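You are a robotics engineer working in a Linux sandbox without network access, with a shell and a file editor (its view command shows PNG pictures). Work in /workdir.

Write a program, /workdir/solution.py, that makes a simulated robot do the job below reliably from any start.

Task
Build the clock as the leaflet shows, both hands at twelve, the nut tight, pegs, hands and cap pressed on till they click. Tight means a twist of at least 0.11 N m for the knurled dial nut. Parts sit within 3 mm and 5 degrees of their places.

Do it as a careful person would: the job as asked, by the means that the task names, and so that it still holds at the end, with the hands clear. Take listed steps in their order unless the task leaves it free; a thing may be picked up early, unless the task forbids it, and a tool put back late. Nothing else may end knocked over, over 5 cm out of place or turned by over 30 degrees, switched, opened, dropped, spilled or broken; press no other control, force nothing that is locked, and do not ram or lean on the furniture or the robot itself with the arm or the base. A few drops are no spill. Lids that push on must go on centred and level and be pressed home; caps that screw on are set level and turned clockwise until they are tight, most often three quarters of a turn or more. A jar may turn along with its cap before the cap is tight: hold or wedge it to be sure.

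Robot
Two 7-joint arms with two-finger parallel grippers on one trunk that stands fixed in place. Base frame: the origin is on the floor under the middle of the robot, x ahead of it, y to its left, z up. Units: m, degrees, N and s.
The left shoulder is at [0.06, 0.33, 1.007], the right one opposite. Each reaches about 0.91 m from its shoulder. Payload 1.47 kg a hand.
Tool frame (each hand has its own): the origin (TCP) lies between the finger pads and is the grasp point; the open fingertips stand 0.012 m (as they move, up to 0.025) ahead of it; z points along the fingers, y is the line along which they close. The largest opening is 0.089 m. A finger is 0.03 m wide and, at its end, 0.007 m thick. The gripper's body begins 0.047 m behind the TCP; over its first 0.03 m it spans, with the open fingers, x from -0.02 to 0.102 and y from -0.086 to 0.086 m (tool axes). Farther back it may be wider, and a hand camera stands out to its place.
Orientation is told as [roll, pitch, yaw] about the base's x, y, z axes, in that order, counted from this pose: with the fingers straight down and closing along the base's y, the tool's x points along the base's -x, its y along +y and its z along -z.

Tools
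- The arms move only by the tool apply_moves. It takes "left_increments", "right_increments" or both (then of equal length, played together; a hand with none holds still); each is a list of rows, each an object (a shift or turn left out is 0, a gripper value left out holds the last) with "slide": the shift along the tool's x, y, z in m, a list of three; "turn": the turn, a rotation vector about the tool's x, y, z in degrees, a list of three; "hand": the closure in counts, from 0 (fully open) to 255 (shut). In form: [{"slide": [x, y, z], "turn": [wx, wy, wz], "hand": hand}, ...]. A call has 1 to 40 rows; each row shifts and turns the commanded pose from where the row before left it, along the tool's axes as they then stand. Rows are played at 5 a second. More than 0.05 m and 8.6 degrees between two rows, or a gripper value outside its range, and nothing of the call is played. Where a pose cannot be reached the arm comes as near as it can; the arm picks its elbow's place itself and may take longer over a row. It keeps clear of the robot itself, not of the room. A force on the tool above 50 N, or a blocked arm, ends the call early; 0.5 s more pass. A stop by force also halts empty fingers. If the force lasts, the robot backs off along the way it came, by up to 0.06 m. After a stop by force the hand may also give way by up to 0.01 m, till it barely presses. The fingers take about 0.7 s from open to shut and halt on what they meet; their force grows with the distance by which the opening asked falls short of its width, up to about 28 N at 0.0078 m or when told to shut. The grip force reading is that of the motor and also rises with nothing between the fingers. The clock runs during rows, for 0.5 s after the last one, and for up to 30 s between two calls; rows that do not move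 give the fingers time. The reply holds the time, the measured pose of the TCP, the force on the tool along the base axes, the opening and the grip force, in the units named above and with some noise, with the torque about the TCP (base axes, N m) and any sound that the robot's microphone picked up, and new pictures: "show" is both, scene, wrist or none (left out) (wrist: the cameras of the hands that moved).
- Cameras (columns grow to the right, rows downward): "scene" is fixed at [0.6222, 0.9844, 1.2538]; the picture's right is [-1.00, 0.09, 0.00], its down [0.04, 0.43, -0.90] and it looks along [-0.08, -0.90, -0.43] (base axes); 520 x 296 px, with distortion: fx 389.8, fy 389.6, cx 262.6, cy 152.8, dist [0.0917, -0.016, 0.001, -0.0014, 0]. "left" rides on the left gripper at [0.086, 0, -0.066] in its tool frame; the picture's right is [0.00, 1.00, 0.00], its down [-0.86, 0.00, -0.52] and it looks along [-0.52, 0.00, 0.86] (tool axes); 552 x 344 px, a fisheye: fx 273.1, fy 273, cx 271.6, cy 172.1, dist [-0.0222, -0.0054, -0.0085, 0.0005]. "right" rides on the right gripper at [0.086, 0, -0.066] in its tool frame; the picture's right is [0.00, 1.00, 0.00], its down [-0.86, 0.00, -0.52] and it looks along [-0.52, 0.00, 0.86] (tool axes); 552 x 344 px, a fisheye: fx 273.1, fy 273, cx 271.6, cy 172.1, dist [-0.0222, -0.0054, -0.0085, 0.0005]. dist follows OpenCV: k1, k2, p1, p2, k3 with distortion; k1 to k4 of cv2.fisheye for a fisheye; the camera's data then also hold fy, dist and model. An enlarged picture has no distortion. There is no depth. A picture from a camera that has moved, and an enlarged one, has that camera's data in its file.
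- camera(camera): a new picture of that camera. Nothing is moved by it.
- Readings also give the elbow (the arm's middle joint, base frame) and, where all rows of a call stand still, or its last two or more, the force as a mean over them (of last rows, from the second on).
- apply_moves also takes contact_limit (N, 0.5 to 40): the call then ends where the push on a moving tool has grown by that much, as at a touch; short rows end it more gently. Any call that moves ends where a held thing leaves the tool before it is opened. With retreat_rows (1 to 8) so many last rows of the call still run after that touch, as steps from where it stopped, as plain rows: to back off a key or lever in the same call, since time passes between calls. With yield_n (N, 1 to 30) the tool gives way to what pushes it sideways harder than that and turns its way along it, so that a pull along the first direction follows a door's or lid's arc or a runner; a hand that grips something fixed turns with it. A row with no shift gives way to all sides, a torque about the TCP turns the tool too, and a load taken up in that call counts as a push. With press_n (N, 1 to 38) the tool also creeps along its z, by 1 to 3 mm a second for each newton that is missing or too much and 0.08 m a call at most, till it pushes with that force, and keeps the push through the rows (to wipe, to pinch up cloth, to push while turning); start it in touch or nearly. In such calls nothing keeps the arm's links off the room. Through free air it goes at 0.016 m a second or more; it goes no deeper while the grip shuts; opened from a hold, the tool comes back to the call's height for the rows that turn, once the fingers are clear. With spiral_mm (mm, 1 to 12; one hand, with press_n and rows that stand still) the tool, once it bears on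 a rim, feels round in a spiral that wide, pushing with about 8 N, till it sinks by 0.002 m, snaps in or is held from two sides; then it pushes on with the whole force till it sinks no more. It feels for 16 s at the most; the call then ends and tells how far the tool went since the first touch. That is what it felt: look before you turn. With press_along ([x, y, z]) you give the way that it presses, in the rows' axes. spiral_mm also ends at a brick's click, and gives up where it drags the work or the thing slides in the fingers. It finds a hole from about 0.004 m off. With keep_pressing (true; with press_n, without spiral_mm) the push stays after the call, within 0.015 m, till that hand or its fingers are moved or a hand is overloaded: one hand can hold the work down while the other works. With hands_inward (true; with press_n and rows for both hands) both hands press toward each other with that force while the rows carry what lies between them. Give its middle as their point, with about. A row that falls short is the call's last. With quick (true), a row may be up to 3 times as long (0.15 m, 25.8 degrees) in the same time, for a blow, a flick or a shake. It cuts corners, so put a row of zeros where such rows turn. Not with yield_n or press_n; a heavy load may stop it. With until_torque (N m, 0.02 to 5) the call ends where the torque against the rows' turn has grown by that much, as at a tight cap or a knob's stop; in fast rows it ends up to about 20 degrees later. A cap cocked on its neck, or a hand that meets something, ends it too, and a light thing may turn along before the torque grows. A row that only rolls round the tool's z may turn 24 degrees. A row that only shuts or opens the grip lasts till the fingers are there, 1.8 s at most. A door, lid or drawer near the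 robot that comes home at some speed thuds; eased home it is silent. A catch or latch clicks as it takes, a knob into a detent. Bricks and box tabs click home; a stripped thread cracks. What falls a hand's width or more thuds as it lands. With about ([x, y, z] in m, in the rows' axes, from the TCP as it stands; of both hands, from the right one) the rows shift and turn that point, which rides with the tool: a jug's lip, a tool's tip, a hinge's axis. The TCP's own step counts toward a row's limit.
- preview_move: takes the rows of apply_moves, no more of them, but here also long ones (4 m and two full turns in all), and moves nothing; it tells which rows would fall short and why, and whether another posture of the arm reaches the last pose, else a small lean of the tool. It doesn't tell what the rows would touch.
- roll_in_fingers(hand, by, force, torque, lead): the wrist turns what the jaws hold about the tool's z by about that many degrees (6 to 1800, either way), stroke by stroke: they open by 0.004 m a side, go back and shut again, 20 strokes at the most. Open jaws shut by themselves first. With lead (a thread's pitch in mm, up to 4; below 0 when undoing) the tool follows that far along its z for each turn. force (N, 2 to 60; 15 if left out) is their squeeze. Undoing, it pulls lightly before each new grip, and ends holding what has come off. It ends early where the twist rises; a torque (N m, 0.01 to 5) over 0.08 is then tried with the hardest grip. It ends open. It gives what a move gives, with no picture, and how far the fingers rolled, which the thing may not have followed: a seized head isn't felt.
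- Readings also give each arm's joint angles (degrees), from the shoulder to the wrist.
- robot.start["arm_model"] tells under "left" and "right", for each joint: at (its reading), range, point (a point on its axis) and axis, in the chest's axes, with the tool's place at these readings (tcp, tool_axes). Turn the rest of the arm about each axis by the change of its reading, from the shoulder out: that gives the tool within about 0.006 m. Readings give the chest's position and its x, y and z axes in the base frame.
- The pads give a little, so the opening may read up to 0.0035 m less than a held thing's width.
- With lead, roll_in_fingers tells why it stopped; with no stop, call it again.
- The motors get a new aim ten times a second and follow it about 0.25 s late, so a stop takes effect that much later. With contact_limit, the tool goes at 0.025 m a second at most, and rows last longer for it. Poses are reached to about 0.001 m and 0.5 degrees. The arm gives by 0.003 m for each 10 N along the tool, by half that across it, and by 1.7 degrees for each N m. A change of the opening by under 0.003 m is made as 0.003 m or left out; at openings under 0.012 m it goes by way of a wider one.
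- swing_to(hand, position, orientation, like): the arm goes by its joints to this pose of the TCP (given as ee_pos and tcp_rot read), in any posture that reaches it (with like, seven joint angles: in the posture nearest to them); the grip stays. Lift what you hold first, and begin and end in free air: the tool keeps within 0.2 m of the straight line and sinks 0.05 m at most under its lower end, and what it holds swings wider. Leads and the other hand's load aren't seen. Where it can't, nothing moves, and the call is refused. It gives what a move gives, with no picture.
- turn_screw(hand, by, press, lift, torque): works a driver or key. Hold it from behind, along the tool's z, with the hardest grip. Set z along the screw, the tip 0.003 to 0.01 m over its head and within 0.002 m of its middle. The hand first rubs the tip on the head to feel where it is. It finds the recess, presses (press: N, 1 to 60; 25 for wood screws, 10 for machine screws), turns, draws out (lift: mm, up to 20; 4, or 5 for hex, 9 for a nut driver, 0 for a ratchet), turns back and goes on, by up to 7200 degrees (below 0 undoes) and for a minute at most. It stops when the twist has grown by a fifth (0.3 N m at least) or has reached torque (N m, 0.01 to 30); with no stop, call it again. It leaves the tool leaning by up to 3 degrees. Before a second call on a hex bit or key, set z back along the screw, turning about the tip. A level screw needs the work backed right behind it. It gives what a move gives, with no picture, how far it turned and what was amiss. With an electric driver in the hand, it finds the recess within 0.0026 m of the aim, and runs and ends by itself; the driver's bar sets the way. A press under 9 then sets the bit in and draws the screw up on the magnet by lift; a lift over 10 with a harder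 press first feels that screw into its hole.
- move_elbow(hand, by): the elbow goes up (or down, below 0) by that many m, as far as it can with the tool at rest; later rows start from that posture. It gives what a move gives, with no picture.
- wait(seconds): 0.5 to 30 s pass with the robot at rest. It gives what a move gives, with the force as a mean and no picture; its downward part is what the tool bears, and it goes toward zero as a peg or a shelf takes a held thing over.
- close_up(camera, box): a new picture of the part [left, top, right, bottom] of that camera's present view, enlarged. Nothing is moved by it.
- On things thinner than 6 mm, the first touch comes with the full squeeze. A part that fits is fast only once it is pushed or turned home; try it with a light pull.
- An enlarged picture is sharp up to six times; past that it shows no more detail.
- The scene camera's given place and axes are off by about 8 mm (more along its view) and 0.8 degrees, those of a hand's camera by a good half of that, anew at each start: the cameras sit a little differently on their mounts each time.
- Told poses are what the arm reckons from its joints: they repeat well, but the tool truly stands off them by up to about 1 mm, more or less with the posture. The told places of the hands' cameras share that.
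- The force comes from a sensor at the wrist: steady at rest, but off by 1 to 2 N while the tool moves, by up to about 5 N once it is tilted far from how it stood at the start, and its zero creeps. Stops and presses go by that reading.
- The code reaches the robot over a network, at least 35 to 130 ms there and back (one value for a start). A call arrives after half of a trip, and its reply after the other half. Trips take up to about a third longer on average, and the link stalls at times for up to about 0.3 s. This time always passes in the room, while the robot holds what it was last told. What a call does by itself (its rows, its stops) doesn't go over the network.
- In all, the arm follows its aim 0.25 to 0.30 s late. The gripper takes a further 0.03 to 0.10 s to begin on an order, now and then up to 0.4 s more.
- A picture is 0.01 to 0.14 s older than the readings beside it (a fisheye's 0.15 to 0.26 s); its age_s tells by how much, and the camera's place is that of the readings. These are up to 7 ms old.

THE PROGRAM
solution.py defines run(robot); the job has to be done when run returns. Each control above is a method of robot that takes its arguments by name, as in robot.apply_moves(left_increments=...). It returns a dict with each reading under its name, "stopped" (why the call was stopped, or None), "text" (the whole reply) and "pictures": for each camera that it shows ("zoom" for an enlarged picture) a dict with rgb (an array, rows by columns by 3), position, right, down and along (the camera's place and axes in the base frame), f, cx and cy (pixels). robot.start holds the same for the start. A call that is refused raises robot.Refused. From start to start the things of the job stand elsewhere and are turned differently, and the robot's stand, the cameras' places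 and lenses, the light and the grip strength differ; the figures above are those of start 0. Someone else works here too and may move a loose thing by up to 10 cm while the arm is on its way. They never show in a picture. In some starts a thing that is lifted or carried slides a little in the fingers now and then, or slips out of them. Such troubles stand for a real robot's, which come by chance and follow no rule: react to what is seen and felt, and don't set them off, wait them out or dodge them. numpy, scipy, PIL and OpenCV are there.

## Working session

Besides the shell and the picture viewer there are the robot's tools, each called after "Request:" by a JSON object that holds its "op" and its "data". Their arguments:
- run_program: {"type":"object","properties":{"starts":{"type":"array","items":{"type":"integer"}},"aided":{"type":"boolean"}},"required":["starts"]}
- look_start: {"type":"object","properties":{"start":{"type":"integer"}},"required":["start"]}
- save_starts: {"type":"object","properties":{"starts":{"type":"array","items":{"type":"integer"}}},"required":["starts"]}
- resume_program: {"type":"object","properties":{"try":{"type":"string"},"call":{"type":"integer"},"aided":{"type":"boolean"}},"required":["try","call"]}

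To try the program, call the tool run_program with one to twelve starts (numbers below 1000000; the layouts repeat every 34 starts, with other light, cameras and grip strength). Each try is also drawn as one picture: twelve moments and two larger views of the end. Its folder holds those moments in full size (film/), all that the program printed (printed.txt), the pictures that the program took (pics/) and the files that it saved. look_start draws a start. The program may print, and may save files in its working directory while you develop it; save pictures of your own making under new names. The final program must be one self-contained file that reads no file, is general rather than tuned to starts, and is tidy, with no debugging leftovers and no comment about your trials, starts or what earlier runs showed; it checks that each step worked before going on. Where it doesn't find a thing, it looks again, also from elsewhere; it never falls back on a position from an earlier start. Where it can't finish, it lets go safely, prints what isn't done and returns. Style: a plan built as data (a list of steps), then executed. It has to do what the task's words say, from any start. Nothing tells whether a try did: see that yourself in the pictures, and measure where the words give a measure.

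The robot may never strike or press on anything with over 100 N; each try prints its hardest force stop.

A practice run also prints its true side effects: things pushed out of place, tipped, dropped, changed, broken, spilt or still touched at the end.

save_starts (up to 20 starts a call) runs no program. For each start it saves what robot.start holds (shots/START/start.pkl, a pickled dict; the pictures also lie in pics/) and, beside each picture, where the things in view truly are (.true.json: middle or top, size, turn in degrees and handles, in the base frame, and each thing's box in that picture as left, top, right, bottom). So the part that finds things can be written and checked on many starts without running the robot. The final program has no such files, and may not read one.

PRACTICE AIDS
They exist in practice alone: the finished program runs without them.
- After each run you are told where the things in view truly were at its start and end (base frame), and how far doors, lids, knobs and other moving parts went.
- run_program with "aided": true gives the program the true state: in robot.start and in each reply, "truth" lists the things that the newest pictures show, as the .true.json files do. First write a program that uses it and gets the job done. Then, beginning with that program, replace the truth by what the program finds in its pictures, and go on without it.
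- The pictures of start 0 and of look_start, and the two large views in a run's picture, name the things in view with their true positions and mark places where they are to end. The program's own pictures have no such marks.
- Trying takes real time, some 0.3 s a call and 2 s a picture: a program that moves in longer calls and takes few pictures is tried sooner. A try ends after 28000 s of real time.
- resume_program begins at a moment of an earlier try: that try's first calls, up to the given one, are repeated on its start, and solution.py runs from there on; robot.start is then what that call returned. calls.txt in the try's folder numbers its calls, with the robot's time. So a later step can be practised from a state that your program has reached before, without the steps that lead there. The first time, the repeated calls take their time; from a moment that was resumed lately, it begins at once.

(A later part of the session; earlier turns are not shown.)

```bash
        self.bench.release(self.arm, 9 * MM)


class FitRubberWasher(Threaded):
    kind, seat, rest, slack = RubberWasher, MOVEMENT_TOP, 5.0, 13.0
    lows, tilts = (-2.5,), (45, 52)

    def look_in_hand(self, arm):
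        pass

    def place(self):
        """Rubber clings to the thread, so the fingers, astride the shaft, then slide it down."""
        super().place()
        bench, opening = self.bench, 13.5 * MM
        arm = self.arm = bench.arm_for(self.arm.clock.p)
        top = bench.on_clock(arm, self.seat + self.part.height).p
        for tilt in range(0, 40, 2):
            goal = pinch(top, arm.bearing(top), tilt, opening, back=(15 if tilt == 0 else 6) * MM)
            if arm.reaches(goal + -3 * MM * UP):
                break
        bench.travel(arm, goal + 0.05 * UP, opening=opening)
        arm.settle(goal + 0.042 * UP, 0.5 * MM, 3)
        log('ram', tilt, 1000 * arm.lower(goal + -1.5 * MM * UP, 4, 2.5 * MM) - 1.5)
        arm.rise(0.06)


class FitDial(Step):
    """The left hand takes the dial by its near rim; the right hand's camera guides it over the shaft."""

    kind, seat = Dial, CASE_TOP

    def find(self):
        bench, part = self.bench, self.part
        for shift in [(0, 0.32), (0, 0.42), (0, 0.22), (-0.09, 0.32), (0.08, 0.32), (0, 0.1), (0, 0)]:
            arm, view = bench.overview(bench.middle + [*shift, 0])
            show(view, [], 'dial')
            for pose in part.guesses(view, bench.on_table(arm, bench.middle + [*shift, 0], part.rests[0]), 0.2):
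                if bench.heading_by_hanger(view, np.r_[pose.p, RING_RADIUS * bench.mm, heading_of(pose.R[:, 0])],
                                           arm.clock.p[2]) is None:
                    return part.fit_holes(view, pose)
        raise Trouble("the dial is not found")

    def at_rim(self, rim, heading, lever, lifted, pitch, opening, gap=0.0):
        """The tool's pose, pitched down, with its lower finger under the rim; the dial is lifted about a pivot."""
        R, way = lean(heading, 90 - pitch) @ spin(UP, -90), level(heading)
        edge = rim + lever * (way - spin(np.cross(UP, way), lifted) @ way)
        across = spin(np.cross(UP, way), pitch) @ UP
        return Pose(edge + (opening / 2 - gap) * across + (0.016 - tip_reach(opening)) * R[:, 2], R)

    def lift(self, arm):
        bench, thickness, pose = self.bench, self.part.thickness * self.bench.mm, self.find()
        log('dial', pstr(pose), (pose.p[2] - arm.clock.p[2]) / bench.mm)
        pose = Pose(bench.on_table(arm, pose.p, self.part.rests[0]), spin(UP, heading_of(pose.R[:, 0])))
        heading = heading_of(pose.R[:, 0])
        rim, lever = pose.p - DIAL_RADIUS * bench.mm * level(heading), (DIAL_RADIUS + 35) * bench.mm
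        first = self.at_rim(rim, heading, lever, 0, 35, 0.026, 0.004)
        bench.travel(bench.use(arm), first + -0.03 * level(heading), opening=0.026)
        if arm.move(first, step=4 * MM, contact_limit=4)["stopped"]:
            arm.shift(-0.03 * level(heading), step=0.01)
            raise Trouble("something is in the way of the dial")
        angles = [(16 * share, 35 - 19 * share) for share in np.linspace(0, 1, 13)]
        openings = [0.004 + (0.016 * np.sin(np.radians(pitch - lifted)) + thickness) / np.cos(np.radians(pitch - lifted))
                    for lifted, pitch in angles]
        rows = arm.rows([self.at_rim(rim, heading, lever, *angle, opening)
                         for angle, opening in zip(angles, openings)], 0.05, 8)
        for row, opening in list(zip(rows, openings))[::4]:
            row["hand"] = arm.counts(opening)
        arm.play(rows)
        arm.move(self.at_rim(rim, heading, lever, 16, 16, thickness), opening=0, rest=4)
        log('dial grip', 'w %.1f' % (arm.opening * 1000), arm.force, arm.joints)
        pivot = rim + lever * level(heading)
        arm.grip = Grip(self.part, pose.turned(np.cross(UP, level(heading)), 16, pivot), arm.pose, thickness, 0)
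        arm.shift(0.06 * UP, step=8 * MM)
        bench.check_hold(arm)

    def watch(self, arm, eye):
        """Corrects the dial's pose in the fingers by the other hand's camera."""
        view = eye.view(self.bench.on_clock(eye, 40).p, 0.125)
        seen = self.part.fit_holes(view, arm.pose @ arm.grip.held)
        log('watch', pstr((arm.pose @ arm.grip.held).inverse() @ seen))
        show(view, [self.part.solid(seen)], 'watch')
        arm.grip.held = arm.pose.inverse() @ seen

    def place(self):
        bench, arm, eye = self.bench, self.bench.left, self.bench.right
        if not arm.grip:
            self.lift(arm)
        middle = bench.on_clock(eye, 35).p
        bench.look_from(eye, middle, 0.28, 45, 8, turn=75 - eye.bearing(middle))
        eye.jaws(0)
        if not bench.see_clock(eye, eye.view(middle, 0.125)):
            raise Trouble("the case is not where it was")
        goal = lambda height: arm.grip.tool(bench.on_clock(eye, height) @ Pose(R=spin([0, 1, 0], 10)))
        arm.move(goal(95), goal(70), step=0.025, rest=3)
        log('dial over', arm.joints)
        for _ in range(2):
            self.watch(arm, eye)
            arm.settle(goal(62), 0.3 * MM, 5)
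        bench.feel_in(arm, goal(48), 14 * bench.mm, 2 * MM, 1.5 * MM)
        bench.feel_in(arm, goal(35.5), 12.5 * bench.mm, 2 * MM, 0.7 * MM)
        heading, lever, thickness = heading_of(arm.pose.R[:, 2]), 160 * bench.mm, arm.grip.width
        rim = arm.pose.p - self.at_rim(np.zeros(3), heading, lever, 10, 10, thickness).p
        arm.grip = None
        for lifted, pitch, opening in ((9.5, 12, 0.010), (7, 22, 0.022), (3, 30, 0.036), (-1, 35, 0.044)):
            arm.move(self.at_rim(rim, heading, lever, lifted, pitch, opening), opening=opening, step=3 * MM, sweep=2)
        back = arm.pose + -0.04 * level(heading)
        arm.move(back, back + 0.1 * UP, step=0.01)

    def sits(self):
        bench, eye = self.bench, self.bench.use(self.bench.right)
        bench.look_from(eye, self.home(eye).p, 0.27)
        view = eye.view(self.home(eye).p, 0.125)
        off = self.home(eye).inverse() @ self.part.fit_holes(view, self.home(eye))
        log('sits', pstr(off))
        show(view, [], 'sits')
        return np.linalg.norm(off.p) < 3 * MM and np.linalg.norm(Pose().turn_to(off)) < 2

    def fasten(self):
        self.bench.face, self.bench.landmark = DIAL_TOP, (Sleeve(self.bench.mm), 0.0)


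class Pressed(Step):
    """A part that is pushed home till it clicks: in the grip first, and then with the fingertips."""

    travel, astride, clicked = 0.0, 0.0, False

    def press_in_grip(self, height):
        arm, arm.clicked = self.arm, False
        arm.press(17, height + 2 * MM, arm.grip.held.p)
        self.bench.release(arm)
        self.clicked = arm.clicked

    def fasten(self):
        if not self.clicked:
            arm = self.arm = self.bench.arm_for(self.home(self.arm).p)
            arm.clicked, top = False, self.home(arm).p + self.part.height * self.bench.mm * UP
            height = self.bench.push_home(arm, top, self.astride, self.travel * self.bench.mm)
            self.clicked = arm.clicked or -3 * MM < height < -1.0 * MM
            if not (self.clicked and self.sits()):
                raise Trouble(f"the {self.part.name} has not clicked")


class FitPeg(Pressed):
    lows, tilts, travel = (2.0,), (25, 35, 45, 55), Peg.stem

    def __init__(self, bench, colour, hour):
        super().__init__(bench)
        self.part, self.hour = Peg(bench.mm, colour), hour

    def home(self, arm):
        return Pose(self.bench.hole(arm, self.hour))

    def tilt_for(self, arm):
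        """The least lean with which an arm reaches the hole; None if it does not."""
        home, width = self.home(arm), self.part.width * self.part.mm
        return next((tilt for tilt in range(30, 61, 5) if self.can_place(
            arm, Grip(self.part, home, pinch(home.p, arm.bearing(home.p), tilt, width), width, 0))), None)

    def grips(self, arm, pose):
        if abs(pose.R[2, 2]) < 0.15 and self.tilt_for(self.bench.other(arm)):
            return stem_grips(self.part, pose)
        return super().grips(arm, pose)

    def place(self):
        bench, arm, stem = self.bench, self.take(), Peg.stem * self.bench.mm
        if arm.grip.width < Peg.radius * bench.mm:
            arm = self.arm = bench.hand_over(arm, self.tilt_for(bench.other(arm)))
        hole = self.home(arm).p
        bench.travel(arm, self.goal(arm, arm.grip, Pose(hole)) + (0.033 * UP - 0.02 * level(arm.bearing(hole))))
        view = arm.view(hole, 0.03)
        holes = dark_holes(Chart(view, Pose(hole), 0.01, 0.15 * MM), 2.9 * bench.mm)
        log('hole', mm3(holes - hole))
        show(view, [], 'hole')
        if not len(holes):
            raise Trouble(f"the hole at {self.hour} is not where it was")
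        bench.look_in_hand(arm, (2, 2, 0.3, 0.5, 1, 0))
        goal = self.goal(arm, arm.grip, Pose(holes[0]))
        beside = goal + 5.5 * MM * unit((arm.clock.p - hole) * [1, 1, 0])
        arm.move(beside + (stem + 6 * MM) * UP, step=0.01)
        face = arm.lower(beside)
        log('face %.1f' % ((face - stem) * 1000))
        arm.rise(2 * MM)
        self.press_in_grip(bench.feel_in(arm, goal, face + 2 * MM, face - 1.2 * MM, 2 * MM))

    def fasten(self):
        super().fasten()
        self.bench.pegs[self.hour] = self.part.colour


class FitBrassWasher(Threaded):
    kind, seat, rest, slack = BrassWasher, DIAL_TOP, 4.6, 2.5
    lows, tilts = (-3.0,), (35, 45, 52)


class FitNut(Threaded):
    kind, seat, rest, slack = Nut, 29.0, 1.0, 4.2
    twist = 0.13                   # N m, to be read at least

    def at_nut(self, arm, turn, tilt):
        """The tool's pose with the TCP on the shaft and the fingertips beside the nut."""
        foot = self.bench.on_clock(arm, self.seat + 1.8).p
        pose = Pose(foot, lean(arm.bearing(foot) + turn, tilt))
        return pose + (foot[2] - lowest(pose, finger_boxes(self.part.width * self.part.mm))) * UP

    def turn(self, arm, angles, **options):
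        """Turns clockwise about the shaft, pushing down so that the case stays put."""
        down = -arm.pose.R.T @ UP
        return arm.play([{"turn": (angle * down).tolist()} for angle in angles],
                        press_n=7, press_along=down.tolist(), **options)

    def try_twist(self, arm, idle):
        """Turns on in small steps until the pads slip; returns the twist that the nut took."""
        twists = []
        for _ in range(14):
            self.turn(arm, (2.5, 0, 0, 0), keep_pressing=True)
            twists.append(arm.moment[2] - idle)
            if len(twists) > 4 and not 0.06 < np.mean(twists[-3:]) < 0.19:
                break
        log('twists', np.round(twists, 2))
        return np.mean(twists[-min(6, len(twists) - 2):])

    def fasten(self):
        bench = self.bench
        arm = self.arm = bench.arm_for(self.arm.clock.p)
        opening = self.part.width * bench.mm + 8 * MM
        bench.sight_clock(arm)
        tilt = next((tilt for tilt in range(6, 40, 2) if arm.reaches(self.at_nut(arm, 60, tilt) + [0.004, 0, -0.008])
                     and arm.reaches(self.at_nut(arm, -60, tilt) + [0.004, 0, -0.008])), 40)
        start, stiff = self.at_nut(arm, 60, tilt), False
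        bench.travel(arm, start + 0.04 * UP, opening=opening)
        if arm.lower(start, 4, 4 * MM) > 2 * MM:
            raise Trouble("the nut is not where it was")
        for _ in range(26):
            arm.settle(start, 0.35 * MM, 3)
            idle = np.mean([arm.shift(np.zeros(3)) and arm.moment[2] for _ in range(6)]) if stiff else 0.0
            arm.jaws(0)
            if arm.opening < opening - 0.012:
                raise Trouble("the nut is not in the fingers")
            tight = stiff and self.try_twist(arm, idle) > self.twist
            stiff = not stiff and bool(self.turn(arm, [5] * 24, until_torque=0.11)["stopped"])
            log('stroke', tilt, stiff, tight, arm.moment, mm3(arm.pose.p - start.p))
            arm.shift(np.zeros(3))
            arm.jaws(opening)
            if tight:
                return arm.rise(0.05)
            arm.move(start + MM * UP, rest=0)
        raise Trouble("the nut does not get tight")


class FitHand(Threaded, Pressed):
    astride = 7 * MM

    def place(self):
        self.press_in_grip(self.thread())

    def fasten(self):
        super().fasten()
        self.bench.landmark = self.part, self.seat


class FitHourHand(FitHand):
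    kind, seat, slack, travel = HourHand, 38.0, 5.5, 7.0


class FitMinuteHand(FitHand):
    kind, seat, slack, travel = MinuteHand, 45.4, 9.0, 13.0


class FitCap(Threaded, Pressed):
    kind, seat, travel = Cap, 52.3, 7.0

    def place(self):
        goal, arm = self.over_shaft(), self.arm
        beside = goal + 4.2 * self.bench.mm * goal.R[:, 1]
        arm.settle(beside + 0.01 * UP, 0.4 * MM, 3)
        tip = arm.lower(beside)
        log('tip %.1f' % (tip * 1000))
        arm.rise(2 * MM)
        self.press_in_grip(self.bench.feel_in(arm, goal, tip + 2 * MM, tip - 1.2 * MM, 0.9 * MM))


# ---------------------------------------------------------------- the job

PLAN = [
    ("find the case", FindCase),
    ("clear the table round the case", ClearRoundCase),
    ("put the movement in the case", FitMovement),
    ("put the rubber washer on the shaft", FitRubberWasher),
    ("put the dial on", FitDial),
    *[(f"press an orange peg in at {hour}", FitPeg, "orange", hour) for hour in (12, 3, 6, 9)],
    *[(f"press a teal peg in at {hour}", FitPeg, "teal", hour) for hour in (1, 2, 4, 5, 7, 8, 10, 11)],
    ("put the brass washer on the shaft", FitBrassWasher),
    ("screw the nut tight", FitNut),
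    ("press the hour hand on at twelve", FitHourHand),
    ("press the minute hand on at twelve", FitMinuteHand),
    ("press the cap on", FitCap),
]
TRIES = 6


def carry_out(robot, step):
    """Does a step, again if need be; tells whether it is done."""
    for attempt in range(TRIES):
        try:
            if attempt:
                step.bench.recover()
            if not (attempt and step.begun and step.sits()):
                step.place()
                if not step.sits():
                    raise Trouble("the part does not sit in its place")
            step.fasten()
            return True
        except (Trouble, robot.Refused) as trouble:
            log('TROUBLE', trouble)
            print("  trouble:", trouble)
    return False


def finish(robot, bench):
    """Puts down whatever is still held and takes the hands clear."""
    for action in [bench.recover, *(lambda arm=arm: arm.grip and bench.lay_down(arm) for arm in bench.arms),
                   *(lambda arm=arm: bench.park(arm) for arm in bench.arms)]:
        try:
            action()
        except (Trouble, robot.Refused) as trouble:
            print("  trouble:", trouble)


def run(robot):
    bench, left_over = Bench(robot), []
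    for name, kind, *details in PLAN:
        if left_over or not carry_out(robot, kind(bench, *details)):
            left_over.append(name)
    finish(robot, bench)
    print("Not done: " + "; ".join(left_over) if left_over else "The clock is built.")
E
python - <<'E'
s=open('/workdir/src/d_grips.py').read()
s=s.replace('self.tips, self.source = width + room, cost, tips, pose','self.tips, self.source = width + room, cost, tips, pose\n        self.ready = False             # whether the part can be fitted from this grip')
open('/workdir/src/d_grips.py','w').write(s)
s=open('/workdir/src/a_core.py').read()
s=s.replace('binary_opening, map_coordinates','binary_opening, distance_transform_edt, map_coordinates')
open('/workdir/src/a_core.py','w').write(s)
s=open('/workdir/src/c_parts.py').read()
s=s.replace('name, colour, width, side, keyed = "movement", "red", 51.0, "left", True','name, colour, width, height, side, keyed = "movement", "red", 51.0, 16.0, "left", True')
open('/workdir/src/c_parts.py','w').write(s)
s=open('/workdir/src/f_steps.py').read()
s=s.replace('if not (attempt and step.begun and step.sits()):','if not (attempt and step.part and step.sits()):')
open('/workdir/src/f_steps.py','w').write(s)
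E
cat > dev/main.py <<'E'
def run(robot):
    job = restore(robot); B, first = job if job else (Bench(REC), 0)
    global TRIES
    TRIES = DEV_TRIES; ok = True
    try:
        for i, (name, kind, *details) in list(enumerate(PLAN))[first:LAST]:
            log('=====', i, name)
            if i > first: save((B, i), str(i))
            if not carry_out(REC, kind(B, *details)): print('FAILED', i, name); ok = False; break
        if ok and LAST < len(PLAN): save((B, LAST), str(LAST))
        elif ok: finish(REC, B); print('built')
    except Exception:
        log(traceback.format_exc()); print('CRASH', traceback.format_exc()[-300:])
E
cat > dev/build.py <<'E'
"""build.py script [run state]: dev build of solution.py; env LAST, TRIES"""
import sys,glob,base64,zlib,pickle,re,os
sys.path.insert(0,'/workdir/dev')
parts=['dev/head.py']+sorted(glob.glob('src/*.py'))+['dev/rec.py','dev/hook.py']
text=''.join(open(f).read() for f in parts); state=''
if len(sys.argv)>2:
    d=glob.glob(f'runs/{sys.argv[2]}*')[0] if not os.path.isdir('runs/'+sys.argv[2]) else 'runs/'+sys.argv[2]; raw=open(f'{d}/state_{sys.argv[3]}.pkl','rb').read()
    state=base64.b64encode(zlib.compress(raw)).decode()
    n=int(re.findall(r'SAVED %s call (\d+)'%sys.argv[3],open(d+'/log.txt').read())[-1])
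    print('resume',d,'own call',n,'of',len(open(d+'/calls.txt').read().splitlines()))
text+='\nSTATE = %r\nLAST = %s\nDEV_TRIES = %s\n'%(state,os.environ.get('LAST',99),os.environ.get('TRIES',3))+open(sys.argv[1]).read()
compile(text,'solution.py','exec'); open('solution.py','w').write(text)
E
TRIES=2 python dev/build.py dev/main.py; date
```

```text
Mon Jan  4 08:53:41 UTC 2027
```

Request:
{"op": "run_program", "data": {"starts": [8,2,10]}}

```text
start 8: the program ran to its end; ended at 62 s after 57 calls; force stops 0; side effects: none; picture: runs/034_start8/film.png
truly, at the start (base frame, m): clock case middle [0.691, -0.024, 0.759], turned -87.0 degrees; clock movement middle [0.595, 0.258, 0.775], turned -92.0 degrees; printed clock dial middle [0.737, 0.33, 0.784], turned -92.0 degrees; rubber washer middle [0.587, 0.345, 0.758], turned -92.0 degrees; brass washer middle [0.59, 0.418, 0.758], turned -92.0 degrees; teal hour peg middle [0.567, -0.264, 0.755], turned -55.0 degrees; teal hour peg middle [0.568, -0.361, 0.755], turned 87.0 degrees; orange hour peg middle [0.638, -0.294, 0.755], turned 78.0 degrees; teal hour peg middle [0.65, -0.155, 0.755], turned -48.0 degrees; teal hour peg middle [0.568, -0.15, 0.755], turned 144.0 degrees; orange hour peg middle [0.698, -0.124, 0.754], turned 101.0 degrees; teal hour peg middle [0.636, -0.222, 0.762], turned -92.0 degrees; teal hour peg middle [0.624, -0.347, 0.755], turned -16.0 degrees; orange hour peg middle [0.687, -0.361, 0.755], turned 12.0 degrees; teal hour peg middle [0.73, -0.206, 0.755], turned -8.0 degrees; teal hour peg middle [0.68, -0.257, 0.755], turned -62.0 degrees
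truly, at the end (base frame, m): clock case middle [0.691, -0.024, 0.759], turned -87.0 degrees; clock movement middle [0.595, 0.258, 0.775], turned -92.0 degrees; printed clock dial middle [0.737, 0.33, 0.784], turned -92.0 degrees; rubber washer middle [0.587, 0.345, 0.758], turned -92.0 degrees; brass washer middle [0.59, 0.418, 0.758], turned -92.0 degrees; teal hour peg middle [0.567, -0.264, 0.755], turned -55.0 degrees; teal hour peg middle [0.568, -0.361, 0.755], turned 87.0 degrees; orange hour peg middle [0.638, -0.294, 0.755], turned 78.0 degrees; teal hour peg middle [0.65, -0.155, 0.755], turned -48.0 degrees; teal hour peg middle [0.568, -0.15, 0.755], turned 144.0 degrees; orange hour peg middle [0.698, -0.124, 0.754], turned 101.0 degrees; teal hour peg middle [0.636, -0.222, 0.762], turned -92.0 degrees; teal hour peg middle [0.624, -0.347, 0.755], turned -16.0 degrees; orange hour peg middle [0.687, -0.361, 0.755], turned 12.0 degrees; teal hour peg middle [0.73, -0.206, 0.755], turned -8.0 degrees; teal hour peg middle [0.68, -0.257, 0.755], turned -62.0 degrees
CRASH ^^^^^^^^^^^^^^^^^^^^^^
                                        lambda pose, rest: rest in self.rests_at(arm, part, pose.p)):
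                                        ^^^^^^^^^^^^^^^^^^^^^^^^^^^^^^^^^^^^^^^^^^^^^^^^^^^^^^^^^^^^
TypeError: Part.sightings() takes 6 positional arguments but 7 were given

start 2: the program ran to its end; ended at 67 s after 57 calls; force stops 0; side effects: none; picture: runs/034_start2/film.png
truly, at the start (base frame, m): clock case middle [0.649, 0.151, 0.761], turned -83.0 degrees; clock movement middle [0.489, 0.358, 0.778], turned -85.0 degrees; printed clock dial middle [0.629, 0.455, 0.788], turned -85.0 degrees; rubber washer middle [0.469, 0.45, 0.76], turned -85.0 degrees; brass washer middle [0.462, 0.527, 0.76], turned -85.0 degrees; teal hour peg middle [0.572, -0.168, 0.756], turned 84.0 degrees; teal hour peg middle [0.54, -0.227, 0.756], turned 20.0 degrees; orange hour peg middle [0.605, -0.151, 0.763], turned -83.0 degrees; teal hour peg middle [0.581, -0.026, 0.756], turned -44.0 degrees; teal hour peg middle [0.481, 0.007, 0.75], turned 163.0 degrees; orange hour peg middle [0.649, -0.007, 0.757], turned -26.0 degrees; teal hour peg middle [0.593, -0.089, 0.756], turned -31.0 degrees; teal hour peg middle [0.62, -0.23, 0.756], turned -21.0 degrees; orange hour peg middle [0.668, -0.223, 0.756], turned -29.0 degrees; teal hour peg middle [0.655, -0.093, 0.763], turned -83.0 degrees; teal hour peg middle [0.645, -0.152, 0.756], turned -14.0 degrees
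truly, at the end (base frame, m): clock case middle [0.649, 0.151, 0.761], turned -83.0 degrees; clock movement middle [0.489, 0.358, 0.778], turned -85.0 degrees; printed clock dial middle [0.629, 0.455, 0.788], turned -85.0 degrees; rubber washer middle [0.469, 0.45, 0.76], turned -85.0 degrees; brass washer middle [0.462, 0.527, 0.76], turned -85.0 degrees; teal hour peg middle [0.572, -0.168, 0.756], turned 84.0 degrees; teal hour peg middle [0.54, -0.227, 0.756], turned 20.0 degrees; orange hour peg middle [0.605, -0.151, 0.763], turned -83.0 degrees; teal hour peg middle [0.581, -0.026, 0.756], turned -44.0 degrees; teal hour peg middle [0.481, 0.007, 0.75], turned 163.0 degrees; orange hour peg middle [0.649, -0.007, 0.757], turned -26.0 degrees; teal hour peg middle [0.593, -0.089, 0.756], turned -31.0 degrees; teal hour peg middle [0.62, -0.23, 0.756], turned -21.0 degrees; orange hour peg middle [0.668, -0.223, 0.756], turned -29.0 degrees; teal hour peg middle [0.655, -0.093, 0.763], turned -83.0 degrees; teal hour peg middle [0.645, -0.152, 0.756], turned -14.0 degrees
CRASH ^^^^^^^^^^^^^^^^^^^^^^
                                        lambda pose, rest: rest in self.rests_at(arm, part, pose.p)):
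                                        ^^^^^^^^^^^^^^^^^^^^^^^^^^^^^^^^^^^^^^^^^^^^^^^^^^^^^^^^^^^^
TypeError: Part.sightings() takes 6 positional arguments but 7 were given

start 10: the program ran to its end; ended at 67 s after 57 calls; force stops 0; side effects: none; picture: runs/034_start10/film.png
truly, at the start (base frame, m): clock case middle [0.746, -0.105, 0.756], turned -89.0 degrees; clock movement middle [0.618, 0.176, 0.772], turned -82.0 degrees; printed clock dial middle [0.745, 0.272, 0.781], turned -82.0 degrees; rubber washer middle [0.595, 0.26, 0.755], turned -82.0 degrees; brass washer middle [0.585, 0.332, 0.755], turned -82.0 degrees; teal hour peg middle [0.605, -0.337, 0.752], turned -8.0 degrees; teal hour peg middle [0.61, -0.378, 0.751], turned 22.0 degrees; orange hour peg middle [0.663, -0.331, 0.751], turned -51.0 degrees; teal hour peg middle [0.685, -0.247, 0.758], turned -88.0 degrees; teal hour peg middle [0.61, -0.256, 0.751], turned -29.0 degrees; orange hour peg middle [0.727, -0.226, 0.751], turned 35.0 degrees; teal hour peg middle [0.663, -0.274, 0.751], turned 29.0 degrees; teal hour peg middle [0.655, -0.422, 0.751], turned -81.0 degrees; orange hour peg middle [0.729, -0.385, 0.751], turned -22.0 degrees; teal hour peg middle [0.71, -0.296, 0.751], turned -85.0 degrees; teal hour peg middle [0.756, -0.322, 0.751], turned -81.0 degrees
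truly, at the end (base frame, m): clock case middle [0.746, -0.105, 0.756], turned -89.0 degrees; clock movement middle [0.618, 0.176, 0.772], turned -82.0 degrees; printed clock dial middle [0.745, 0.272, 0.781], turned -82.0 degrees; rubber washer middle [0.595, 0.26, 0.755], turned -82.0 degrees; brass washer middle [0.585, 0.332, 0.755], turned -82.0 degrees; teal hour peg middle [0.605, -0.337, 0.752], turned -8.0 degrees; teal hour peg middle [0.61, -0.378, 0.751], turned 22.0 degrees; orange hour peg middle [0.663, -0.331, 0.751], turned -51.0 degrees; teal hour peg middle [0.685, -0.247, 0.758], turned -88.0 degrees; teal hour peg middle [0.61, -0.256, 0.751], turned -29.0 degrees; orange hour peg middle [0.727, -0.226, 0.751], turned 35.0 degrees; teal hour peg middle [0.663, -0.274, 0.751], turned 29.0 degrees; teal hour peg middle [0.655, -0.422, 0.751], turned -81.0 degrees; orange hour peg middle [0.729, -0.385, 0.751], turned -22.0 degrees; teal hour peg middle [0.71, -0.296, 0.751], turned -85.0 degrees; teal hour peg middle [0.756, -0.322, 0.751], turned -81.0 degrees
CRASH ^^^^^^^^^^^^^^^^^^^^^^
                                        lambda pose, rest: rest in self.rests_at(arm, part, pose.p)):
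                                        ^^^^^^^^^^^^^^^^^^^^^^^^^^^^^^^^^^^^^^^^^^^^^^^^^^^^^^^^^^^^
TypeError: Part.sightings() takes 6 positional arguments but 7 were given
```

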